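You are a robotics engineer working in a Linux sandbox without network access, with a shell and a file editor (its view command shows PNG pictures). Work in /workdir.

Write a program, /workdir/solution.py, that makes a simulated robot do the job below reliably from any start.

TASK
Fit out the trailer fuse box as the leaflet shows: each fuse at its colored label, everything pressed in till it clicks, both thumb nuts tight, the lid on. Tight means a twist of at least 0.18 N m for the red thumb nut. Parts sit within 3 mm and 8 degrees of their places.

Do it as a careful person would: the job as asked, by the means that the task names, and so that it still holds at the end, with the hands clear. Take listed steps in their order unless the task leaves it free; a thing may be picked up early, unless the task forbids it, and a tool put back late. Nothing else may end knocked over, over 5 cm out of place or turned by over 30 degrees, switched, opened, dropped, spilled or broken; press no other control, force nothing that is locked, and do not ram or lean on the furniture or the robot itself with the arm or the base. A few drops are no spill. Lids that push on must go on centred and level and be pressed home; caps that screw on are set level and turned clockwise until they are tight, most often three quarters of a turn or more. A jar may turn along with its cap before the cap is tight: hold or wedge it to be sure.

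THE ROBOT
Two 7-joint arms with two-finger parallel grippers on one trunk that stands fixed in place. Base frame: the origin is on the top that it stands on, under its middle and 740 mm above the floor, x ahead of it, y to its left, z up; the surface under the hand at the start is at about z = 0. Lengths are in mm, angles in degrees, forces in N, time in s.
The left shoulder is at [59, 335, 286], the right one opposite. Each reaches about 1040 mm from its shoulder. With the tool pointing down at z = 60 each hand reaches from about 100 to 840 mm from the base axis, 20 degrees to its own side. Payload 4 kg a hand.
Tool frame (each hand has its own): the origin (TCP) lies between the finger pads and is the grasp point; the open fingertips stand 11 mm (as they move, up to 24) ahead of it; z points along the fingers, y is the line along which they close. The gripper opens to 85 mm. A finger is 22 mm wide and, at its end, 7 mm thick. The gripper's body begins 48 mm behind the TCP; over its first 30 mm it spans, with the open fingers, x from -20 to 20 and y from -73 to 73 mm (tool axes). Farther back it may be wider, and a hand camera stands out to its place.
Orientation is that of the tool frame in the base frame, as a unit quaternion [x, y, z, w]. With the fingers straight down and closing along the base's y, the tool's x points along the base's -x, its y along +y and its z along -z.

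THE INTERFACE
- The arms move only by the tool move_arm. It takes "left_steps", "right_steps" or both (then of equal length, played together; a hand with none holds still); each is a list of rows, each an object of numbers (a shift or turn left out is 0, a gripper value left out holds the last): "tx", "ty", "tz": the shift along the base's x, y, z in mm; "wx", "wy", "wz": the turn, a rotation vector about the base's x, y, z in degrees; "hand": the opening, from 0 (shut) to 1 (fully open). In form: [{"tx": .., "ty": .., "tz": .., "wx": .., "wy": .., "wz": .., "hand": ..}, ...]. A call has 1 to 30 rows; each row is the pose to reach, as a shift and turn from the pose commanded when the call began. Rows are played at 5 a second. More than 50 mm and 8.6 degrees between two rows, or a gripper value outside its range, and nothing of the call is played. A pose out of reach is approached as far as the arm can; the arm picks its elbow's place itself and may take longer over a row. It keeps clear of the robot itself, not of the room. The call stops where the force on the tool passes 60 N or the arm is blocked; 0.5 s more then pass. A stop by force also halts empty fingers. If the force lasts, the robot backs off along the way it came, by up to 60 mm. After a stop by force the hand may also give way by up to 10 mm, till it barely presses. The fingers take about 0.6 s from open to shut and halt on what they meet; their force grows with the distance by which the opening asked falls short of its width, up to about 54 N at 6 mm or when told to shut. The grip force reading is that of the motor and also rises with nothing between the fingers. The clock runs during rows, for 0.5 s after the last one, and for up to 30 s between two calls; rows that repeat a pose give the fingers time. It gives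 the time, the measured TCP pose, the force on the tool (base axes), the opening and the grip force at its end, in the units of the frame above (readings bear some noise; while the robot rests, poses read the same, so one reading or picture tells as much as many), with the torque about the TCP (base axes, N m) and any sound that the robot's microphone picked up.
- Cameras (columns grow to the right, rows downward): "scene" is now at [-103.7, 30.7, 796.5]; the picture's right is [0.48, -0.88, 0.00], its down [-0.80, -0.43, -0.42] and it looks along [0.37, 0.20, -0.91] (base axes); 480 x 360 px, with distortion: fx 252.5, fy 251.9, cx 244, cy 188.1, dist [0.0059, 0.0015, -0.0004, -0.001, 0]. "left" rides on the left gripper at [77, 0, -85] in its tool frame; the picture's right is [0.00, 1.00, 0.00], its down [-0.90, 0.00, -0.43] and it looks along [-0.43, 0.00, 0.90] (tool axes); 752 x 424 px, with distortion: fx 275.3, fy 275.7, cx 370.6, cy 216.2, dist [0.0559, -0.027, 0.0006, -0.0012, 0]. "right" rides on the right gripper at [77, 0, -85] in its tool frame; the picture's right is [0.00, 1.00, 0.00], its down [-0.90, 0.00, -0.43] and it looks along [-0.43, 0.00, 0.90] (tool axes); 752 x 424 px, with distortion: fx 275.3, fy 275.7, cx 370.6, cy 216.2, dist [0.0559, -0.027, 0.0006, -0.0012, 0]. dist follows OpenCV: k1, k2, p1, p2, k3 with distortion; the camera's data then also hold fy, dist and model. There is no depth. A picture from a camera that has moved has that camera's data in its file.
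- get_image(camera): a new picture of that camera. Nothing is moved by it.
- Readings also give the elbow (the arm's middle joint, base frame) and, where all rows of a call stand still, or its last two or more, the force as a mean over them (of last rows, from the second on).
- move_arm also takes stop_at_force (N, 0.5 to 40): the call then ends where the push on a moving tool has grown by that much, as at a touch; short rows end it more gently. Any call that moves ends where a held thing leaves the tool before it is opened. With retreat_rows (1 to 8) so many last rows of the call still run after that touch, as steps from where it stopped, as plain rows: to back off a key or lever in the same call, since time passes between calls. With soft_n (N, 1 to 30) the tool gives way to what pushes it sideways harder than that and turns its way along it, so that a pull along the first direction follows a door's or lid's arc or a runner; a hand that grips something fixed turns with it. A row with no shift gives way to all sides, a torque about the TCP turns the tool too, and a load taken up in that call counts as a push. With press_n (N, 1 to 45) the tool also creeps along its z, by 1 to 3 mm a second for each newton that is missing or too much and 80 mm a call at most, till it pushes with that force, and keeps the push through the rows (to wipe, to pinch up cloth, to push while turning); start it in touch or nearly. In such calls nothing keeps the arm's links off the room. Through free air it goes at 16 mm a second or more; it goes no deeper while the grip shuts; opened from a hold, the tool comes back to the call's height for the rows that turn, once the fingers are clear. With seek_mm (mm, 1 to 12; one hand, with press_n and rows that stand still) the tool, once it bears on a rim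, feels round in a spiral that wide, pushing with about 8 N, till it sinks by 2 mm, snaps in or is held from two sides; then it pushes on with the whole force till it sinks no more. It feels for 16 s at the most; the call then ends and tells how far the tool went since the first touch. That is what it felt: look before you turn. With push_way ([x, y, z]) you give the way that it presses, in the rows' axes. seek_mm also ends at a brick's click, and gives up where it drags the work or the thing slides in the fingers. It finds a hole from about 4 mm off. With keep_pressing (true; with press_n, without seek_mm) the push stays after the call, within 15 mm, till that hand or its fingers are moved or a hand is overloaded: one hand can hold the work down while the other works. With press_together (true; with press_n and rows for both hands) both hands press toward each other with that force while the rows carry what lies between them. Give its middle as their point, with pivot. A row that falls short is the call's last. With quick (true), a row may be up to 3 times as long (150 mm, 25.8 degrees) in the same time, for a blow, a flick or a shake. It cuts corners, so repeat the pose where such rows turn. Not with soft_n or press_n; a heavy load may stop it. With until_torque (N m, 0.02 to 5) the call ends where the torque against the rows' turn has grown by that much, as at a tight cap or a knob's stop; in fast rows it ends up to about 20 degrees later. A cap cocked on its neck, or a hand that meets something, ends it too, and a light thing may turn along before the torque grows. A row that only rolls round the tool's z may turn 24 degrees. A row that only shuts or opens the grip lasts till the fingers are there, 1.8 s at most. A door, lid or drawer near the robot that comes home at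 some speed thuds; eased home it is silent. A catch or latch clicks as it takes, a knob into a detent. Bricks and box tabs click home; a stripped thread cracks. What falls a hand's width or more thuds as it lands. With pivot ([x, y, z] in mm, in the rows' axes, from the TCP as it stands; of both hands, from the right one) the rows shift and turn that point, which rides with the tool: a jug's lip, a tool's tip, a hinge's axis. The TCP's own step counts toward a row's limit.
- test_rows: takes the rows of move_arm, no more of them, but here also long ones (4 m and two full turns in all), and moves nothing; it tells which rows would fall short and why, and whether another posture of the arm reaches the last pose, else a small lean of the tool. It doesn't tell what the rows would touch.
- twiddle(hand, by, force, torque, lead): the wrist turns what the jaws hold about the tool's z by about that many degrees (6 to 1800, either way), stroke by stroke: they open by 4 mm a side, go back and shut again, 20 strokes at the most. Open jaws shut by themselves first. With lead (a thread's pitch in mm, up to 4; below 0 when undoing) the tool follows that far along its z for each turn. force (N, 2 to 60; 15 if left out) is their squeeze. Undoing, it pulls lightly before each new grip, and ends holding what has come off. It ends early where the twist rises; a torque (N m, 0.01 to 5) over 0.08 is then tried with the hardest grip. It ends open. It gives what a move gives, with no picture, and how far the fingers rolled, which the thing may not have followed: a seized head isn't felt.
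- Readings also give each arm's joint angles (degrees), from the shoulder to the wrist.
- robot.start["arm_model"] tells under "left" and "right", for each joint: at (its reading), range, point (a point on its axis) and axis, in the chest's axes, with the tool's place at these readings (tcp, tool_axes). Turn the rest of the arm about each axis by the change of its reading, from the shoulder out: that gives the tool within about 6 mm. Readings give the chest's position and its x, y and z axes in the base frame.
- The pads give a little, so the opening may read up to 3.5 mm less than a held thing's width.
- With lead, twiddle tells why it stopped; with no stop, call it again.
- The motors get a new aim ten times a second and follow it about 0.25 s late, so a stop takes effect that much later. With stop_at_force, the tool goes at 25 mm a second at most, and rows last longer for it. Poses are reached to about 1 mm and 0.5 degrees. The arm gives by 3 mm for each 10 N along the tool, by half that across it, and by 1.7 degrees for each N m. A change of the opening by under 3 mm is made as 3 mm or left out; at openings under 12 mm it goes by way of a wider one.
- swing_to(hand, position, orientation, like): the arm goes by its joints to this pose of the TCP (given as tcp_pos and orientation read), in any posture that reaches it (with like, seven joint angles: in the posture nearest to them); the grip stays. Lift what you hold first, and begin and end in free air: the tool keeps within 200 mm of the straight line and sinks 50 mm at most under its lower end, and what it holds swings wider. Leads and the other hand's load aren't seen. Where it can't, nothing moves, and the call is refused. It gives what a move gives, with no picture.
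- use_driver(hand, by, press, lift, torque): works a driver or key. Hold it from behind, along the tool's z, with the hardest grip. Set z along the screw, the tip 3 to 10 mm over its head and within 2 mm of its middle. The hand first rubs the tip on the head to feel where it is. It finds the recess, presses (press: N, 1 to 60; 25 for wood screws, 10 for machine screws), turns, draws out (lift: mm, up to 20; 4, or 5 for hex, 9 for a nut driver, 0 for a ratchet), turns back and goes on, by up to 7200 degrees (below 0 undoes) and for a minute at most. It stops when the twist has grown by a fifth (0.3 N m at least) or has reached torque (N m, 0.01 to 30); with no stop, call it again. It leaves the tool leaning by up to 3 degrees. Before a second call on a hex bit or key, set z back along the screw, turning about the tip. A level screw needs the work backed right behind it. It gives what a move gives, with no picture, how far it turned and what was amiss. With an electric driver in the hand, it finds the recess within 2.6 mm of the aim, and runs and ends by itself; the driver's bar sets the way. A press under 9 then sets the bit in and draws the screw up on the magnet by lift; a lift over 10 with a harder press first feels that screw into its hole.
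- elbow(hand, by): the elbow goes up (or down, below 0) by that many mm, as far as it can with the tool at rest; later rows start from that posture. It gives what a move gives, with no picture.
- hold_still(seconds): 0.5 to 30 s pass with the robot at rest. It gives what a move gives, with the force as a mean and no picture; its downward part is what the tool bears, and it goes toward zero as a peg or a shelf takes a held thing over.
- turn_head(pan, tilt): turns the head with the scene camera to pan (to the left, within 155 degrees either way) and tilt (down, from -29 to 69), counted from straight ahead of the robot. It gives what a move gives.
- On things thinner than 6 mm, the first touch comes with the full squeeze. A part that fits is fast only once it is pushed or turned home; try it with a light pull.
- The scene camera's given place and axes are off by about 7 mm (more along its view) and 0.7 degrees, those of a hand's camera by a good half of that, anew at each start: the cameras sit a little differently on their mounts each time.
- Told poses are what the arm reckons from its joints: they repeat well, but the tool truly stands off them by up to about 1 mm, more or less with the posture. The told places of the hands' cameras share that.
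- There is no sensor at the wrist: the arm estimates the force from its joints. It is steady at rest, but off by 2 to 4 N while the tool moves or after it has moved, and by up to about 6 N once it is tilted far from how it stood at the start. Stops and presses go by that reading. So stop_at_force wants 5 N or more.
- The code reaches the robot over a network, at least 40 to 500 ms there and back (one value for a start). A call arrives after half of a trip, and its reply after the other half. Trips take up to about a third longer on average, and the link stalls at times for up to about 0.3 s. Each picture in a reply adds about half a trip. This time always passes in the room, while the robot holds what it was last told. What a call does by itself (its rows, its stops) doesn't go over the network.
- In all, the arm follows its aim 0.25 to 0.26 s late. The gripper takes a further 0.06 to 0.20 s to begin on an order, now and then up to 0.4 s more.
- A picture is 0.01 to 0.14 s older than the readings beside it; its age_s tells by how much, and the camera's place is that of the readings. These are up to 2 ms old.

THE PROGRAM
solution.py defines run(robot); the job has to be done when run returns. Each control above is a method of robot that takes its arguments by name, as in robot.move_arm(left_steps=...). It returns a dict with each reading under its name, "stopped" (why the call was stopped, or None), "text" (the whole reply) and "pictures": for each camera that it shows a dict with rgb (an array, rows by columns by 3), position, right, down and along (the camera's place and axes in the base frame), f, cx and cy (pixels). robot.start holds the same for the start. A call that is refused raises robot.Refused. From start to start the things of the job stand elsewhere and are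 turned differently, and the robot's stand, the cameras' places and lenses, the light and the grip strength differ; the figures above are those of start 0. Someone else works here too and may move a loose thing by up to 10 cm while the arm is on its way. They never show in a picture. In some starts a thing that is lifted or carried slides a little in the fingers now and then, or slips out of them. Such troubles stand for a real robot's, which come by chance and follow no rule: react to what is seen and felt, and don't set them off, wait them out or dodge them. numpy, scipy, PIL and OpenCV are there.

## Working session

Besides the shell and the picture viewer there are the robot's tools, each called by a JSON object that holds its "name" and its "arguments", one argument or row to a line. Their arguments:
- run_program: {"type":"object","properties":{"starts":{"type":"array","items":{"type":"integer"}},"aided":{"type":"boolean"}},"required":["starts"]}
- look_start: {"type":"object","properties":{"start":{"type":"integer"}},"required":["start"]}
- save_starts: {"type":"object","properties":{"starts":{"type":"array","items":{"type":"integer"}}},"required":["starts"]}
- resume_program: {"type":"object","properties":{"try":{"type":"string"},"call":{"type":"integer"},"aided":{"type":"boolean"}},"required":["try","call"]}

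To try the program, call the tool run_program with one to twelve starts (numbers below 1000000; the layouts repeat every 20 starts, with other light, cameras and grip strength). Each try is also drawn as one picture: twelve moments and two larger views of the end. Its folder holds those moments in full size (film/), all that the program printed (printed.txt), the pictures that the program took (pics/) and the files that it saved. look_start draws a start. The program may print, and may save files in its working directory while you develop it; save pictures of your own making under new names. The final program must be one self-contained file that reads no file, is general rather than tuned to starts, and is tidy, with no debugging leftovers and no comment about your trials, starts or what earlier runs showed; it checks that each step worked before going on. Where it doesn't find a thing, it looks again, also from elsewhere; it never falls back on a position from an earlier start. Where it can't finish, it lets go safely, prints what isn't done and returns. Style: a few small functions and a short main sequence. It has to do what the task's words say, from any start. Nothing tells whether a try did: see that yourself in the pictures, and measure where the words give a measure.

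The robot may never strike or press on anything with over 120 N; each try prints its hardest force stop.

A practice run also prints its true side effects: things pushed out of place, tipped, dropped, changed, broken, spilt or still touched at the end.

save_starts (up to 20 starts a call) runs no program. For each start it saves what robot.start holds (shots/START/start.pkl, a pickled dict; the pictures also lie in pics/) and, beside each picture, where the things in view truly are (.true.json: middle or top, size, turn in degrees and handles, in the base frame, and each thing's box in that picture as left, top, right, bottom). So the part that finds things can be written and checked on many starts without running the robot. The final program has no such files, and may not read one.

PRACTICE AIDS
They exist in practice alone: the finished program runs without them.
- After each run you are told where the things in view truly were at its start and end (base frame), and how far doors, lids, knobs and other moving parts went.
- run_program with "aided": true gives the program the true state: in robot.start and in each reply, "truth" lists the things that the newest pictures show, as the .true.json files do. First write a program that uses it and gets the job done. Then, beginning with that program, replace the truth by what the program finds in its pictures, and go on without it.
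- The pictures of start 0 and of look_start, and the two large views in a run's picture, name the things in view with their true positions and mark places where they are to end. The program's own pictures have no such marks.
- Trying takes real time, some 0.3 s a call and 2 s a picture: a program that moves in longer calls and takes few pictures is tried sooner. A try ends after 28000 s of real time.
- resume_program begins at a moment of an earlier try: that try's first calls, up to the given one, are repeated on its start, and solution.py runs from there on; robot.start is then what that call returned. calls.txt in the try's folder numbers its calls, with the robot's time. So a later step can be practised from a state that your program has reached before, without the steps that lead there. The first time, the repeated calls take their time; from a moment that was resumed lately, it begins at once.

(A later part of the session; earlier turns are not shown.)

{"name": "run_program", "arguments": {
  "starts": [70,131,72,73,74,75,76,77,78,79],
  "aided": true
}}

```text
start 70: the program ran to its end; ended at 1808 s after 967 calls; force stops 0; side effects: none; picture: runs/051_start70/film.png
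truly, at the start (base frame, mm): main fuse middle [316.0, -89.0, 29.0], turned 0.0 degrees; green blade fuse middle [369.0, -195.0, 27.0], turned -90.0 degrees; yellow blade fuse middle [470.0, -170.0, 19.0], turned 90.0 degrees; circuit breaker middle [414.0, -241.0, 32.0], turned -90.0 degrees; orange blade fuse middle [369.0, -57.0, 27.0], turned -90.0 degrees; blue blade fuse middle [414.0, -103.0, 27.0], turned -90.0 degrees; red blade fuse middle [369.0, -103.0, 27.0], turned -90.0 degrees; orange blade fuse middle [414.0, -57.0, 27.0], turned -90.0 degrees; yellow blade fuse middle [369.0, -149.0, 27.0], turned -90.0 degrees; green blade fuse middle [414.0, -195.0, 27.0], turned -90.0 degrees; circuit breaker middle [369.0, -241.0, 32.0], turned -90.0 degrees; plug-in relay middle [252.0, 20.0, 16.0], turned -90.0 degrees; turn signal flasher middle [166.0, -70.0, 14.0], turned -151.0 degrees; plug-in relay middle [385.0, 68.0, 18.0], turned 0.0 degrees; plug-in relay middle [176.0, -148.0, 14.0], turned -111.0 degrees; red thumb nut middle [316.0, -179.0, 32.0], turned -90.0 degrees
truly, at the end (base frame, mm): main fuse middle [299.0, 71.0, 36.0], turned -90.0 degrees; green blade fuse middle [294.0, 300.0, 40.0], turned -90.0 degrees; yellow blade fuse middle [253.0, 220.0, 40.0], turned 90.0 degrees; circuit breaker middle [253.0, 140.0, 45.0], turned -90.0 degrees; orange blade fuse middle [294.0, 180.0, 40.0], turned -90.0 degrees; blue blade fuse middle [294.0, 140.0, 40.0], turned -90.0 degrees; red blade fuse middle [253.0, 300.0, 40.0], turned -90.0 degrees; orange blade fuse middle [253.0, 260.0, 40.0], turned -90.0 degrees; green blade fuse middle [253.0, 180.0, 40.0], turned -90.0 degrees; circuit breaker middle [294.0, 220.0, 45.0], turned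 -90.0 degrees; plug-in relay middle [346.0, 298.0, 43.0], turned -90.0 degrees; turn signal flasher middle [346.0, 246.0, 45.0], turned -89.0 degrees; plug-in relay middle [346.0, 194.0, 43.0], turned -90.0 degrees; plug-in relay middle [345.0, 142.0, 43.0], turned -90.0 degrees; red thumb nut middle [331.0, 70.0, 41.0], turned -112.0 degrees; red thumb nut middle [269.0, 70.0, 41.0], turned -115.0 degrees

start 131: the program ran to its end; ended at 2168 s after 1034 calls; force stops 0; side effects: none; picture: runs/051_start131/film.png
truly, at the start (base frame, mm): main fuse middle [307.0, -10.0, 29.0], turned 0.0 degrees; green blade fuse middle [360.0, -116.0, 27.0], turned -90.0 degrees; yellow blade fuse middle [605.0, 2.0, 5.0], turned 42.0 degrees; circuit breaker middle [405.0, -162.0, 32.0], turned -90.0 degrees; orange blade fuse middle [360.0, 22.0, 27.0], turned -90.0 degrees; blue blade fuse middle [405.0, -24.0, 27.0], turned -90.0 degrees; red blade fuse middle [360.0, -24.0, 27.0], turned -90.0 degrees; orange blade fuse middle [396.0, 91.0, 9.0], turned 89.0 degrees; yellow blade fuse middle [360.0, -70.0, 27.0], turned -90.0 degrees; green blade fuse middle [405.0, -116.0, 27.0], turned -90.0 degrees; circuit breaker middle [360.0, -162.0, 32.0], turned -90.0 degrees; plug-in relay middle [290.0, 145.0, 19.0], turned 90.0 degrees; turn signal flasher middle [339.0, -239.0, 14.0], turned 173.0 degrees; plug-in relay middle [452.0, 213.0, 14.0], turned -156.0 degrees; plug-in relay middle [462.0, -219.0, 14.0], turned -51.0 degrees; red thumb nut middle [307.0, -100.0, 32.0], turned -90.0 degrees
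truly, at the end (base frame, mm): main fuse middle [351.0, 120.0, 36.0], turned 90.0 degrees; green blade fuse middle [344.0, 350.0, 41.0], turned -90.0 degrees; yellow blade fuse middle [303.0, 270.0, 40.0], turned 90.0 degrees; circuit breaker middle [303.0, 190.0, 45.0], turned -90.0 degrees; orange blade fuse middle [344.0, 230.0, 40.0], turned -90.0 degrees; blue blade fuse middle [344.0, 190.0, 40.0], turned -90.0 degrees; red blade fuse middle [303.0, 350.0, 40.0], turned 90.0 degrees; orange blade fuse middle [303.0, 310.0, 40.0], turned 90.0 degrees; yellow blade fuse middle [344.0, 311.0, 40.0], turned 90.0 degrees; green blade fuse middle [303.0, 230.0, 40.0], turned -90.0 degrees; circuit breaker middle [344.0, 270.0, 45.0], turned -90.0 degrees; plug-in relay middle [396.0, 244.0, 43.0], turned -90.0 degrees; turn signal flasher middle [396.0, 296.0, 45.0], turned -90.0 degrees; plug-in relay middle [395.0, 349.0, 43.0], turned -90.0 degrees; plug-in relay middle [396.0, 192.0, 43.0], turned -90.0 degrees; red thumb nut middle [381.0, 120.0, 41.0], turned -111.0 degrees

start 72: the program ran to its end; ended at 2717 s after 1274 calls; force stops 0; side effects: none; picture: runs/051_start72/film.png
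truly, at the start (base frame, mm): main fuse middle [278.0, -372.0, 29.0], turned 12.0 degrees; green blade fuse middle [351.0, -465.0, 27.0], turned -78.0 degrees; yellow blade fuse middle [386.0, -411.0, 27.0], turned -78.0 degrees; circuit breaker middle [405.0, -501.0, 32.0], turned -78.0 degrees; orange blade fuse middle [323.0, -330.0, 27.0], turned -78.0 degrees; blue blade fuse middle [377.0, -366.0, 27.0], turned -78.0 degrees; red blade fuse middle [333.0, -375.0, 27.0], turned -78.0 degrees; orange blade fuse middle [460.0, -236.0, 5.0], turned -58.0 degrees; yellow blade fuse middle [342.0, -420.0, 27.0], turned -78.0 degrees; green blade fuse middle [395.0, -456.0, 27.0], turned -78.0 degrees; circuit breaker middle [361.0, -510.0, 32.0], turned -78.0 degrees; plug-in relay middle [334.0, -214.0, 18.0], turned -93.0 degrees; turn signal flasher middle [353.0, -577.0, 14.0], turned -86.0 degrees; plug-in relay middle [257.0, -530.0, 14.0], turned -2.0 degrees; plug-in relay middle [494.0, -110.0, 14.0], turned -102.0 degrees; red thumb nut middle [296.0, -460.0, 32.0], turned -78.0 degrees
truly, at the end (base frame, mm): main fuse middle [349.0, -179.0, 36.0], turned 90.0 degrees; green blade fuse middle [344.0, 50.0, 40.0], turned 90.0 degrees; yellow blade fuse middle [303.0, -30.0, 40.0], turned 90.0 degrees; circuit breaker middle [303.0, -110.0, 45.0], turned 90.0 degrees; orange blade fuse middle [344.0, -70.0, 40.0], turned -90.0 degrees; blue blade fuse middle [344.0, -110.0, 40.0], turned -90.0 degrees; red blade fuse middle [303.0, 50.0, 40.0], turned 90.0 degrees; orange blade fuse middle [303.0, 11.0, 40.0], turned 90.0 degrees; yellow blade fuse middle [344.0, 10.0, 40.0], turned 90.0 degrees; green blade fuse middle [303.0, -70.0, 40.0],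 turned 90.0 degrees; circuit breaker middle [344.0, -30.0, 45.0], turned 90.0 degrees; plug-in relay middle [396.0, -107.0, 43.0], turned -90.0 degrees; turn signal flasher middle [396.0, -4.0, 45.0], turned -90.0 degrees; plug-in relay middle [396.0, -56.0, 43.0], turned -90.0 degrees; plug-in relay middle [396.0, 49.0, 43.0], turned -90.0 degrees; red thumb nut middle [381.0, -180.0, 41.0], turned -10.0 degrees
flasher at (47, 26): it doesn't click

start 73: the program ran to its end; ended at 3143 s after 1841 calls; force stops 0; side effects: none; picture: runs/051_start73/film.png
truly, at the start (base frame, mm): main fuse middle [240.0, -444.0, 29.0], turned -9.0 degrees; green blade fuse middle [276.0, -556.0, 27.0], turned -99.0 degrees; yellow blade fuse middle [328.0, -518.0, 27.0], turned -99.0 degrees; circuit breaker middle [314.0, -609.0, 32.0], turned -99.0 degrees; orange blade fuse middle [297.0, -420.0, 27.0], turned -99.0 degrees; blue blade fuse middle [465.0, -471.0, 5.0], turned -95.0 degrees; red blade fuse middle [290.0, -465.0, 27.0], turned -99.0 degrees; orange blade fuse middle [486.0, -202.0, 5.0], turned -95.0 degrees; yellow blade fuse middle [283.0, -511.0, 27.0], turned -99.0 degrees; green blade fuse middle [526.0, -576.0, 5.0], turned 174.0 degrees; circuit breaker middle [269.0, -602.0, 32.0], turned -99.0 degrees; plug-in relay middle [484.0, -258.0, 14.0], turned -166.0 degrees; turn signal flasher middle [537.0, -481.0, 14.0], turned -164.0 degrees; plug-in relay middle [165.0, -632.0, 14.0], turned 120.0 degrees; plug-in relay middle [363.0, -336.0, 14.0], turned 114.0 degrees; red thumb nut middle [227.0, -532.0, 32.0], turned -99.0 degrees
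truly, at the end (base frame, mm): main fuse middle [349.0, -279.0, 36.0], turned 90.0 degrees; green blade fuse middle [344.0, -50.0, 40.0], turned 90.0 degrees; yellow blade fuse middle [303.0, -130.0, 40.0], turned 90.0 degrees; circuit breaker middle [303.0, -210.0, 45.0], turned 90.0 degrees; orange blade fuse middle [344.0, -170.0, 40.0], turned -90.0 degrees; blue blade fuse middle [344.0, -210.0, 40.0], turned 90.0 degrees; red blade fuse middle [303.0, -50.0, 40.0], turned 90.0 degrees; orange blade fuse middle [303.0, -90.0, 40.0], turned 90.0 degrees; green blade fuse middle [303.0, -170.0, 40.0], turned 90.0 degrees; circuit breaker middle [344.0, -130.0, 45.0], turned 90.0 degrees; plug-in relay middle [396.0, -156.0, 42.0], turned -90.0 degrees; turn signal flasher middle [396.0, -104.0, 45.0], turned -90.0 degrees; plug-in relay middle [396.0, -208.0, 43.0], turned -90.0 degrees; plug-in relay middle [396.0, -52.0, 42.0], turned -90.0 degrees; red thumb nut middle [381.0, -280.0, 41.0], turned -66.0 degrees; red thumb nut middle [319.0, -280.0, 41.0], turned 1.0 degrees
relay at (47, 78): it doesn't click
relay at (47, -26): it doesn't click
relay at (47, -26): it doesn't click
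blue at (-6, -80): stopped (right hand): the held thing left the tool; the commanded pose is now the measured one
green at (-47, -40): the fingers didn't get hold of it
thumb nut at (-31, -150): stopped (right hand): the held thing left the tool; the commanded pose is now the measured one

start 74: the program ran to its end; ended at 2050 s after 1019 calls; force stops 0; side effects: none; picture: runs/051_start74/film.png
truly, at the start (base frame, mm): main fuse middle [307.0, -10.0, 29.0], turned 0.0 degrees; green blade fuse middle [360.0, -116.0, 27.0], turned -90.0 degrees; yellow blade fuse middle [405.0, -70.0, 27.0], turned -90.0 degrees; circuit breaker middle [405.0, -162.0, 32.0], turned -90.0 degrees; orange blade fuse middle [305.0, 82.0, 8.0], turned 43.0 degrees; blue blade fuse middle [405.0, -24.0, 27.0], turned -90.0 degrees; red blade fuse middle [360.0, -24.0, 27.0], turned -90.0 degrees; orange blade fuse middle [558.0, -4.0, 5.0], turned -105.0 degrees; yellow blade fuse middle [360.0, -70.0, 27.0], turned -90.0 degrees; green blade fuse middle [405.0, -116.0, 27.0], turned -90.0 degrees; circuit breaker middle [360.0, -162.0, 32.0], turned -90.0 degrees; plug-in relay middle [246.0, -47.0, 14.0], turned -25.0 degrees; turn signal flasher middle [227.0, -156.0, 14.0], turned 11.0 degrees; plug-in relay middle [466.0, 138.0, 14.0], turned -142.0 degrees; plug-in relay middle [316.0, -233.0, 14.0], turned -73.0 degrees; red thumb nut middle [307.0, -100.0, 32.0], turned -90.0 degrees
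truly, at the end (base frame, mm): main fuse middle [349.0, 119.0, 36.0], turned -90.0 degrees; green blade fuse middle [344.0, 350.0, 41.0], turned -90.0 degrees; yellow blade fuse middle [303.0, 270.0, 40.0], turned -90.0 degrees; circuit breaker middle [303.0, 190.0, 45.0], turned -90.0 degrees; blue blade fuse middle [344.0, 190.0, 40.0], turned -90.0 degrees; red blade fuse middle [303.0, 350.0, 40.0], turned -90.0 degrees; orange blade fuse middle [303.0, 310.0, 40.0], turned 90.0 degrees; yellow blade fuse middle [344.0, 311.0, 40.0], turned 90.0 degrees; green blade fuse middle [303.0, 230.0, 40.0], turned -90.0 degrees; circuit breaker middle [344.0, 270.0, 45.0], turned -90.0 degrees; plug-in relay middle [395.0, 192.0, 43.0], turned -90.0 degrees; turn signal flasher middle [396.0, 296.0, 45.0], turned -88.0 degrees; plug-in relay middle [396.0, 349.0, 43.0], turned -90.0 degrees; plug-in relay middle [396.0, 244.0, 43.0], turned -90.0 degrees; red thumb nut middle [381.0, 120.0, 41.0], turned -119.0 degrees; red thumb nut middle [319.0, 120.0, 41.0], turned -115.0 degrees

start 75: the program ran to its end; ended at 2221 s after 1178 calls; force stops 0; side effects: none; picture: runs/051_start75/film.png
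truly, at the start (base frame, mm): main fuse middle [260.0, -20.0, 29.0], turned -4.0 degrees; green blade fuse middle [306.0, -129.0, 27.0], turned -94.0 degrees; yellow blade fuse middle [354.0, -86.0, 27.0], turned -94.0 degrees; circuit breaker middle [348.0, -178.0, 32.0], turned -94.0 degrees; orange blade fuse middle [331.0, 144.0, 16.0], turned 61.0 degrees; blue blade fuse middle [415.0, -13.0, 19.0], turned -94.0 degrees; red blade fuse middle [312.0, -37.0, 27.0], turned -94.0 degrees; orange blade fuse middle [414.0, 87.0, 9.0], turned -139.0 degrees; yellow blade fuse middle [309.0, -83.0, 27.0], turned -94.0 degrees; green blade fuse middle [351.0, -132.0, 27.0], turned -94.0 degrees; circuit breaker middle [303.0, -175.0, 32.0], turned -94.0 degrees; plug-in relay middle [502.0, 138.0, 14.0], turned 3.0 degrees; turn signal flasher middle [423.0, 127.0, 18.0], turned 116.0 degrees; plug-in relay middle [464.0, -70.0, 14.0], turned 66.0 degrees; plug-in relay middle [388.0, -253.0, 14.0], turned 73.0 degrees; red thumb nut middle [254.0, -110.0, 32.0], turned -94.0 degrees
truly, at the end (base frame, mm): main fuse middle [351.0, 120.0, 36.0], turned 90.0 degrees; green blade fuse middle [344.0, 350.0, 40.0], turned -90.0 degrees; yellow blade fuse middle [303.0, 270.0, 40.0], turned 90.0 degrees; circuit breaker middle [303.0, 190.0, 45.0], turned -90.0 degrees; orange blade fuse middle [303.0, 310.0, 40.0], turned 90.0 degrees; blue blade fuse middle [344.0, 190.0, 40.0], turned -90.0 degrees; red blade fuse middle [303.0, 350.0, 40.0], turned 90.0 degrees; orange blade fuse middle [344.0, 230.0, 40.0], turned 90.0 degrees; yellow blade fuse middle [344.0, 310.0, 40.0], turned 90.0 degrees; green blade fuse middle [303.0, 230.0, 40.0], turned -90.0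 degrees; circuit breaker middle [344.0, 270.0, 45.0], turned -90.0 degrees; plug-in relay middle [396.0, 348.0, 43.0], turned -90.0 degrees; turn signal flasher middle [396.0, 296.0, 45.0], turned -89.0 degrees; plug-in relay middle [396.0, 192.0, 43.0], turned -90.0 degrees; plug-in relay middle [396.0, 244.0, 43.0], turned -90.0 degrees; red thumb nut middle [381.0, 120.0, 41.0], turned -113.0 degrees
main fuse: it isn't where it should be

start 76: the program ran to its end; ended at 1918 s after 959 calls; force stops 0; side effects: none; picture: runs/051_start76/film.png
truly, at the start (base frame, mm): main fuse middle [307.0, -10.0, 29.0], turned 0.0 degrees; green blade fuse middle [360.0, -116.0, 27.0], turned -90.0 degrees; yellow blade fuse middle [597.0, -59.0, 5.0], turned 60.0 degrees; circuit breaker middle [405.0, -162.0, 32.0], turned -90.0 degrees; orange blade fuse middle [360.0, 22.0, 27.0], turned -90.0 degrees; blue blade fuse middle [405.0, -24.0, 27.0], turned -90.0 degrees; red blade fuse middle [360.0, -24.0, 27.0], turned -90.0 degrees; orange blade fuse middle [413.0, 89.0, 9.0], turned -144.0 degrees; yellow blade fuse middle [360.0, -70.0, 27.0], turned -90.0 degrees; green blade fuse middle [405.0, -116.0, 27.0], turned -90.0 degrees; circuit breaker middle [360.0, -162.0, 32.0], turned -90.0 degrees; plug-in relay middle [542.0, -204.0, 14.0], turned -39.0 degrees; turn signal flasher middle [221.0, -178.0, 14.0], turned -163.0 degrees; plug-in relay middle [461.0, -107.0, 30.0], turned 52.0 degrees; plug-in relay middle [466.0, 155.0, 14.0], turned 61.0 degrees; red thumb nut middle [307.0, -100.0, 32.0], turned -90.0 degrees
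truly, at the end (base frame, mm): main fuse middle [350.0, 119.0, 36.0], turned 90.0 degrees; green blade fuse middle [344.0, 350.0, 40.0], turned -90.0 degrees; yellow blade fuse middle [303.0, 270.0, 40.0], turned 90.0 degrees; circuit breaker middle [303.0, 190.0, 45.0], turned -90.0 degrees; orange blade fuse middle [344.0, 230.0, 40.0], turned -90.0 degrees; blue blade fuse middle [344.0, 190.0, 40.0], turned -90.0 degrees; red blade fuse middle [303.0, 350.0, 40.0], turned 90.0 degrees; orange blade fuse middle [303.0, 310.0, 40.0], turned 90.0 degrees; yellow blade fuse middle [344.0, 310.0, 40.0], turned 90.0 degrees; green blade fuse middle [303.0, 230.0, 40.0], turned -90.0 degrees; circuit breaker middle [344.0, 270.0, 45.0], turned -90.0 degrees; plug-in relay middle [396.0, 244.0, 43.0], turned -90.0 degrees; turn signal flasher middle [396.0, 296.0, 45.0], turned -89.0 degrees; plug-in relay middle [396.0, 192.0, 43.0], turned -90.0 degrees; plug-in relay middle [396.0, 348.0, 43.0], turned -90.0 degrees; red thumb nut middle [381.0, 120.0, 41.0], turned -108.0 degrees
flasher at (47, 26): it isn't where it should be

start 77: the program ran to its end; ended at 2122 s after 1088 calls; force stops 1, the hardest at 64 N; side effects: none; picture: runs/051_start77/film.png
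truly, at the start (base frame, mm): main fuse middle [317.0, -21.0, 29.0], turned 1.0 degrees; green blade fuse middle [371.0, -126.0, 27.0], turned -89.0 degrees; yellow blade fuse middle [472.0, -66.0, 19.0], turned -89.0 degrees; circuit breaker middle [417.0, -171.0, 32.0], turned -89.0 degrees; orange blade fuse middle [370.0, 12.0, 27.0], turned -89.0 degrees; blue blade fuse middle [415.0, -33.0, 27.0], turned -89.0 degrees; red blade fuse middle [370.0, -34.0, 27.0], turned -89.0 degrees; orange blade fuse middle [412.0, 137.0, 9.0], turned -66.0 degrees; yellow blade fuse middle [371.0, -80.0, 27.0], turned -89.0 degrees; green blade fuse middle [416.0, -125.0, 27.0], turned -89.0 degrees; circuit breaker middle [372.0, -172.0, 32.0], turned -89.0 degrees; plug-in relay middle [295.0, 133.0, 18.0], turned 96.0 degrees; turn signal flasher middle [294.0, -244.0, 14.0], turned -68.0 degrees; plug-in relay middle [463.0, 129.0, 14.0], turned -8.0 degrees; plug-in relay middle [366.0, 72.0, 15.0], turned -112.0 degrees; red thumb nut middle [318.0, -111.0, 32.0], turned -89.0 degrees
truly, at the end (base frame, mm): main fuse middle [351.0, 120.0, 36.0], turned 89.0 degrees; green blade fuse middle [344.0, 350.0, 40.0], turned -90.0 degrees; yellow blade fuse middle [303.0, 270.0, 40.0], turned -90.0 degrees; circuit breaker middle [303.0, 190.0, 45.0], turned -90.0 degrees; orange blade fuse middle [344.0, 230.0, 40.0], turned -90.0 degrees; blue blade fuse middle [344.0, 190.0, 40.0], turned -90.0 degrees; red blade fuse middle [303.0, 350.0, 40.0], turned 90.0 degrees; orange blade fuse middle [303.0, 310.0, 40.0], turned 90.0 degrees; yellow blade fuse middle [344.0, 310.0, 40.0], turned 90.0 degrees; green blade fuse middle [303.0, 230.0, 40.0], turned -90.0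 degrees; circuit breaker middle [344.0, 270.0, 45.0], turned -90.0 degrees; plug-in relay middle [396.0, 192.0, 43.0], turned -90.0 degrees; turn signal flasher middle [396.0, 296.0, 45.0], turned -90.0 degrees; plug-in relay middle [396.0, 348.0, 43.0], turned -90.0 degrees; plug-in relay middle [396.0, 244.0, 43.0], turned -90.0 degrees; red thumb nut middle [381.0, 120.0, 41.0], turned -114.0 degrees
flasher at (47, 26): stopped in row 2 (right hand): the held thing left the tool; the commanded pose is now the measured one
flasher at (47, 26): it isn't where it should be
orange at (-47, 40): it isn't where it should be

start 78: the program ran to its end; ended at 1994 s after 1036 calls; force stops 0; side effects: none; picture: runs/051_start78/film.png
truly, at the start (base frame, mm): main fuse middle [207.0, -10.0, 29.0], turned 0.0 degrees; green blade fuse middle [260.0, -116.0, 27.0], turned -90.0 degrees; yellow blade fuse middle [305.0, -70.0, 27.0], turned -90.0 degrees; circuit breaker middle [305.0, -162.0, 32.0], turned -90.0 degrees; orange blade fuse middle [252.0, 85.0, 9.0], turned -133.0 degrees; blue blade fuse middle [305.0, -24.0, 27.0], turned -90.0 degrees; red blade fuse middle [260.0, -24.0, 27.0], turned -90.0 degrees; orange blade fuse middle [380.0, 117.0, 5.0], turned -101.0 degrees; yellow blade fuse middle [260.0, -70.0, 27.0], turned -90.0 degrees; green blade fuse middle [305.0, -116.0, 27.0], turned -90.0 degrees; circuit breaker middle [260.0, -162.0, 32.0], turned -90.0 degrees; plug-in relay middle [129.0, 175.0, 14.0], turned -8.0 degrees; turn signal flasher middle [429.0, -117.0, 14.0], turned 10.0 degrees; plug-in relay middle [357.0, 242.0, 14.0], turned -128.0 degrees; plug-in relay middle [152.0, -123.0, 14.0], turned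 -113.0 degrees; red thumb nut middle [207.0, -100.0, 32.0], turned -90.0 degrees
truly, at the end (base frame, mm): main fuse middle [250.0, 120.0, 36.0], turned -90.0 degrees; yellow blade fuse middle [203.0, 270.0, 40.0], turned -90.0 degrees; circuit breaker middle [203.0, 190.0, 45.0], turned -90.0 degrees; orange blade fuse middle [244.0, 230.0, 40.0], turned 90.0 degrees; blue blade fuse middle [244.0, 190.0, 40.0], turned -90.0 degrees; red blade fuse middle [203.0, 350.0, 40.0], turned -90.0 degrees; orange blade fuse middle [203.0, 310.0, 40.0], turned 90.0 degrees; yellow blade fuse middle [244.0, 310.0, 40.0], turned -90.0 degrees; green blade fuse middle [203.0, 230.0, 40.0], turned -90.0 degrees; circuit breaker middle [244.0, 270.0, 45.0], turned -90.0 degrees; plug-in relay middle [296.0, 348.0, 43.0], turned -90.0 degrees; turn signal flasher middle [296.0, 296.0, 45.0], turned -90.0 degrees; plug-in relay middle [296.0, 192.0, 43.0], turned -90.0 degrees; plug-in relay middle [296.0, 244.0, 43.0], turned -90.0 degrees; red thumb nut middle [281.0, 120.0, 41.0], turned -121.0 degrees; red thumb nut middle [219.0, 120.0, 41.0], turned 9.0 degrees
relay at (47, 78): it isn't where it should be

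start 79: the program ran to its end; ended at 2518 s after 1450 calls; force stops 0; side effects: none; picture: runs/051_start79/film.png
truly, at the start (base frame, mm): main fuse middle [139.0, -12.0, 29.0], turned -45.0 degrees; green blade fuse middle [102.0, -124.0, 27.0], turned -135.0 degrees; yellow blade fuse middle [166.0, -124.0, 27.0], turned -135.0 degrees; circuit breaker middle [101.0, -189.0, 32.0], turned -135.0 degrees; orange blade fuse middle [255.0, -10.0, 7.0], turned 69.0 degrees; blue blade fuse middle [199.0, -91.0, 27.0], turned -135.0 degrees; red blade fuse middle [167.0, -59.0, 27.0], turned -135.0 degrees; orange blade fuse middle [397.0, 3.0, 5.0], turned -33.0 degrees; yellow blade fuse middle [134.0, -92.0, 27.0], turned -135.0 degrees; green blade fuse middle [246.0, -231.0, 5.0], turned 121.0 degrees; circuit breaker middle [69.0, -157.0, 32.0], turned -135.0 degrees; plug-in relay middle [-8.0, -175.0, 14.0], turned 32.0 degrees; turn signal flasher middle [37.0, -217.0, 14.0], turned -102.0 degrees; plug-in relay middle [193.0, 145.0, 14.0], turned -43.0 degrees; plug-in relay middle [95.0, 53.0, 14.0], turned 58.0 degrees; red thumb nut middle [76.0, -76.0, 32.0], turned -135.0 degrees
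truly, at the end (base frame, mm): main fuse middle [263.0, 50.0, 36.0], turned -135.0 degrees; green blade fuse middle [420.0, 216.0, 40.0], turned 45.0 degrees; yellow blade fuse middle [334.0, 189.0, 40.0], turned 45.0 degrees; circuit breaker middle [278.0, 132.0, 45.0], turned -135.0 degrees; orange blade fuse middle [363.0, 217.0, 40.0], turned -135.0 degrees; blue blade fuse middle [307.0, 103.0, 40.0], turned -135.0 degrees; red blade fuse middle [391.0, 245.0, 40.0], turned -135.0 degrees; orange blade fuse middle [335.0, 132.0, 40.0], turned 45.0 degrees; yellow blade fuse middle [392.0, 188.0, 40.0], turned 45.0 degrees; green blade fuse middle [306.0, 161.0, 40.0], turned 45.0 degrees; circuit breaker middle [363.0, 160.0, 45.0], turned -135.0 degrees; plug-in relay middle [382.0, 105.0, 43.0], turned -135.0 degrees; turn signal flasher middle [418.0, 142.0, 45.0], turned -134.0 degrees; plug-in relay middle [455.0, 178.0, 44.0], turned -135.0 degrees; plug-in relay middle [345.0, 68.0, 43.0], turned -135.0 degrees; red thumb nut middle [284.0, 28.0, 41.0], turned -171.0 degrees
relay at (47, -78): stopped in row 2 (right hand): the held thing left the tool; the commanded pose is now the measured one
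```

```bash
cd /workdir && cp old/solution_048.py solution.py; sed -i 's/|| n>1) {print st/|| n>1) \&\& (n<4||$5=="True")) {print st/; s/if((\$5=="False" \&\& st!~\/main|thumb\/)/if((($5=="False" \&\& st!~\/main|thumb\/)/; s/\/^STEP\/{st=\$2" "\$3}/\/^STEP\/{st=$2" "$3; n=0}/' ev; W=125 ./ev 051
```

```text
== 051_start131 END call 1034 clock 2167.7 cpu 144
== 051_start70 END call 967 clock 1808.0 cpu 103
== 051_start72 END call 1274 clock 2717.2 cpu 112
1 flasher err [-0.5 1. 0.2] true y90.0 t3 #171 n13 False [1.4 -0.5 11.6] F [1.1 -1. 23.4] 
1 flasher #185 n13 False [1.1 -0.1 11.1] F [2.5 0.1 22.4] 
1 flasher #200 n14 False [1.1 0.5 10.5] F [2.5 -0.3 24.2] 
1 flasher > push_home 
== 051_start73 END call 1841 clock 3143.3 cpu 139
0 relay err [0. 0.2 0.5] true y-90.0 t3 #125 n33 False [2.1 -0.2 3.9] F [3.2 1.3 55.3] 
0 relay #144 n17 False [-0. 0.1 3.6] F [-3.4 4. 23.4] 
0 relay #164 n18 False [0.2 0.3 4.8] F [0. 0.9 23.4] 
0 relay > push_home 
0 relay #335 n26 True [-1.6 -0.2 1.1] F [-1.8 -1.3 40.6] 
2 relay err [0.5 0.1 1. ] true y-90.0 t0 #465 n34 False [0.9 -0.5 5.4] F [0.2 -0.3 54.6] 
2 relay #486 n19 False [0.1 -0.4 5.6] F [-1.5 2. 23.3] 
2 relay #508 n20 False [0. -0.9 5.4] F [-1.3 0.7 24.3] 
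2 relay > push_home 
2 relay err [-0.4 -0.1 -0.1] true y-90.0 t0 #776 n34 False [0.9 -0.5 4.6] F [1.1 -0.9 52.4] 
2 relay #797 n19 False [0.1 -0.3 4.9] F [-2.7 1.4 22.5] 
2 relay #819 n20 False [-0. 0.5 4.4] F [2.5 2.9 23.2] 
2 relay > push_home 
2 relay #999 n30 True [-0.7 -0.5 1.4] F [-1.8 -1.5 39.8] 
12 green ! pick the fingers didn't get hold of it
== 051_start74 END call 1019 clock 2049.7 cpu 131
== 051_start75 END call 1178 clock 2220.5 cpu 136
0 relay err [-1.7 -0.5 -1.6] true y-90.0 t1 #119 n26 False [0.5 0.1 1.8] F [-2.5 0.7 53.9] 
0 relay #138 n17 False [0. -0.3 2. ] F [-2.9 -1.2 25.2] 
0 relay #157 n17 False [-0.3 -0.2 1.8] F [-3.2 -1.8 24.9] 
0 relay #277 n23 True [-1.7 -0.3 -2.1] F [-2.4 -2.1 37.8] 
14 main ! pick it isn't where it should be
== 051_start76 END call 959 clock 1917.7 cpu 125
1 flasher ! pick it isn't where it should be
== 051_start77 END call 1088 clock 2121.9 cpu 160
1 flasher ! pick stopped in row 2 (right hand): the held thing left the tool
1 flasher ! pick it isn't where it should be
10 orange ! pick it isn't where it should be
11 yellow #778 n25 True [-0.6 -0.4 -1.5] F [0. -1.8 48.8] STOP the force on the tool passed its limit a 
== 051_start78 END call 1036 clock 1993.7 cpu 146
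0 relay ! pick it isn't where it should be
== 051_start79 END call 1450 clock 2518.4 cpu 160
3 relay ! pick stopped in row 2 (right hand): the held thing left the tool
8 blue err [-0.8 0.2 -0.3] true y-135.0 t0 #583 n30 False [-0.2 -0.1 1.9] F [-2.2 -3.9 52.4] 
8 blue #602 n17 False [0.1 0.2 4.5] F [0.3 -0.8 22.9] 
8 blue #621 n17 False [0.4 0.7 4.9] F [1.6 -0.5 23. ] 
8 blue #754 n32 True [-1.1 -0.9 -0.4] F [-1.9 -1.3 48.9] 
12 green err [-0.1 -0.3 0.1] true y45.0 t0 #969 n33 False [-0.3 0.2 2.5] F [-1.8 -1.1 52.4] 
12 green #989 n18 False [0.5 0.3 5. ] F [0.9 -1.9 23.5] 
12 green #1009 n18 False [0. 0.1 4.9] F [0. -2.2 22.8] 
12 green #1146 n33 True [-0.8 -1. -0.4] F [-2.8 -3.5 51.3] 
```

```bash
cd /workdir && cmp solution.py old/solution_048.py && cat > tmp/t14.py <<'E'
import re,glob,numpy as np
def vec(s): return np.array([float(x) for x in s.split()])
rows=[]
for f in sorted(glob.glob('/workdir/runs/0[345]*/log.txt')):
    if int(f[14:17])<36: continue
    L=open(f).read().split('\n'); box=None
    for i,l in enumerate(L):
        if '< place_box' in l: box=[[float(x) for x in m] for m in re.findall(r"\((-?[\d.]+),(-?[\d.]+),[\d.]+ y(-?\d+)",l)]
        if l.startswith('STEP'): kind=l.split()[2]
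        if '< peek' in l and kind=='relay' and box and 'err' in l:
            side='right' in l; err=vec(re.search(r'err \[(.*?)\]',l)[1]); p=next(x for x in L[i:] if '< press' in x)
            ok='True' in p; off,F=[vec(x) for x in re.findall(r'\[(.*?)\]',p)[:2]]; b=np.array(box[side][:2]); be=b-np.round(b/10)*10
            if box[0][2]==0: rows.append((ok,side,*(be-err[:2]),*off,F[2],int(re.search(r' t(\d+) seat',l)[1]),f[14:26]))
A=np.array([r[:9] for r in rows],float); np.set_printoptions(precision=2,suppress=True)
for ok in (1,0):
    a=A[A[:,0]==ok]; print('ok',ok,len(a),'aim error',a[:,2:4].mean(0),a[:,2:4].std(0),'end offset',a[:,4:7].mean(0),'F',np.percentile(a[:,7],(10,50,90)))
for r in rows:
    if not r[0]: print(r[9],'LR'[r[1]],np.array(r[2:8]),'tilt',r[8])
E
python tmp/t14.py
```

```text
ok 1 89 aim error [-0.12  0.21] [0.81 0.69] end offset [ 0.29 -0.08  0.35] F [24.42 33.5  45.36]
ok 0 9 aim error [-0.47  0.14] [1.03 1.08] end offset [ 1.29 -0.33  4.01] F [52.34 53.7  54.74]
036_start15/ L [-1.3 -0.1  1.4 -0.5  3.1 54.6] tilt 1
036_start3/l L [-1.4  2.1  1.7 -1.1  4.  52.1] tilt 1
036_start4/l L [-1.6  1.2  2.3 -0.1  4.1 53.7] tilt 1
041_start30/ L [ 0.4 -1.   0.1 -0.1  4.1 52.7] tilt 1
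047_start71/ L [-1.1  0.8  1.7 -0.1  5.1 53.2] tilt 0
051_start73/ L [-0.3 -1.   2.1 -0.2  3.9 55.3] tilt 3
051_start73/ L [-0.8 -0.9  0.9 -0.5  5.4 54.6] tilt 0
051_start73/ L [ 0.1 -0.7  0.9 -0.5  4.6 52.4] tilt 0
051_start75/ L [ 1.8  0.9  0.5  0.1  1.8 53.9] tilt 1
```

```bash
cd /workdir && cat build.sh && sh build.sh "" && wc solution.py && awk 'length>150' solution.py | wc -l && python -m pyflakes solution.py 2>&1 | head; diff solution.py old/solution_048.py | head -150
```

```text
cd /workdir; cat src/[a-z]_*.py > core.py; cat core.py $1 > solution.py
 1514  9809 75853 solution.py
0
python3.13: No module named pyflakes
157c157
< RESTS = dict.fromkeys(SHAPES, [turn(y=tilt) for tilt in (0, 45, 90, 130, 180)] + [turn(x=45), turn(x=90)])
---
> RESTS = dict.fromkeys(SHAPES, [turn(y=tilt) for tilt in (0, 45, 90, 130)] + [turn(x=45), turn(x=90)])
454c454
<     """The likeness and the pose of a part whose body is near a point, in any way that it may rest. A fuse's blades may be at either end."""
---
>     """The likeness and the pose of a part whose body is near a point, in any way that it may rest."""
465,469c465
<     score, pose = refine(shape, views, pose, ground)
<     if kind not in FUSES:
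<         return score, pose
<     end_for_end = pose @ shift(z=shape.solids[0].top) @ turn(y=180)
<     return max((score, pose), refine(shape, views, end_for_end, ground), key=itemgetter(0))
---
>     return refine(shape, views, pose, ground)
487c483
< UPPER_ARM, FOREARM, HAND_LENGTH, WRIST_LIMIT = 421, 314, 310, 117
---
> UPPER_ARM, FOREARM, HAND_LENGTH = 421, 314, 310
692,693c688
<         angles = posture(arm.side, pose)
<         if angles is None or abs(angles[5]) > WRIST_LIMIT:
---
>         if posture(arm.side, pose) is None:
1023,1025d1017
<     if kind in FUSES:
<         for closing, approach, tips, width in ((y, z, (0, 0, 10), 29), (x, y, (0, 3.5, -6), 9), (x, -y, (0, -3.5, -6), 9)):
<             found += make_grips("hand over", closing, approach, tips, width, 5)
1220,1222c1212,1218
<     handy = [(0, 90), (0, -90)] if kind in FUSES else [(90, 0), (-90, 0), (0, 90)] if kind in ("relay", "flasher") else [(0, 0)]
<     tilts = handy if kind == "lid" else [(0, 0), (0, 90), (0, -90), (0, 180), (90, 0), (-90, 0)]
<     return [(9 * (tilt not in handy), turn(z=yaw) @ turn(*tilt) @ shift(*-SHAPES[kind].middle)) for tilt in tilts for yaw in range(0, 360, 30)]
---
>     if kind in FUSES:
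>         rests = [(0, turn(y=90)), (0, turn(y=-90)), (9, turn())]
>     elif kind in ("relay", "flasher"):
>         rests = [(0, turn(x=90)), (0, turn(x=-90)), (0, turn(y=90)), (9, turn())]
>     else:
>         rests = [(0, turn())] + [(9, turn(y=tilt)) for tilt in (90, -90, 180) if kind != "lid"]
>     return [(cost, turn(z=yaw) @ rest @ shift(*-SHAPES[kind].middle)) for cost, rest in rests for yaw in range(0, 360, 30)]
1244,1245c1240
<         if (cost < np.inf and bench.room(arm, shift(z=5) @ pose, arm.width + 14) > 4
<                 and all(route(bench, arm, way) for way in (shift(z=HOVER) @ pose, pose @ shift(z=-HOVER)))):
---
>         if cost < np.inf and bench.room(arm, shift(z=5) @ pose, arm.width + 14) > 4 and route(bench, arm, shift(z=HOVER) @ pose):
```

```bash
cd /workdir; ls; ls tries 2>/dev/null | tail -5
```

```text
base.py
build.sh
cfg.py
core.py
dbg.py
dev
ev
exp1.py
exp2.py
explore.py
lg
old
pics
rec.py
runs
shots
solution.py
src
start0
tmp
```

```bash
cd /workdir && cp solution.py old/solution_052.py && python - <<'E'
import ast,re,collections
s=open('solution.py').read()
t=ast.parse(s)
names=collections.Counter(re.findall(r'[A-Za-z_][A-Za-z_0-9]*',s))
defs=[n.name for n in ast.walk(t) if isinstance(n,(ast.FunctionDef,ast.ClassDef))]
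for n in t.body:
    if isinstance(n,ast.Assign):
        defs+= [x.id for tg in n.targets for x in ast.walk(tg) if isinstance(x,ast.Name)]
    if isinstance(n,(ast.Import,ast.ImportFrom)):
        defs+=[(a.asname or a.name) for a in n.names]
print([d for d in defs if names[d]<2])
print(re.findall(r'open\(|truth|pickle|#.*',s)[:60])
E
```

```text
['__post_init__']
['# ---------------------------------------------------------------- geometry', '# ---------------------------------------------------------------- the things of the job', '# A plug-in part has its origin under the middle of its body, z toward its top and its key toward -x.', '# The box has x toward its relay sockets; rows are listed from its left (+y) to its right.', '# ---------------------------------------------------------------- seeing', '# ---------------------------------------------------------------- arms', '# ---------------------------------------------------------------- moving about the bench', '# ---------------------------------------------------------------- finding the things', 'open(', 'open(', 'open(', '# ---------------------------------------------------------------- picking up, handing over, setting down', '# ---------------------------------------------------------------- the job']
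```

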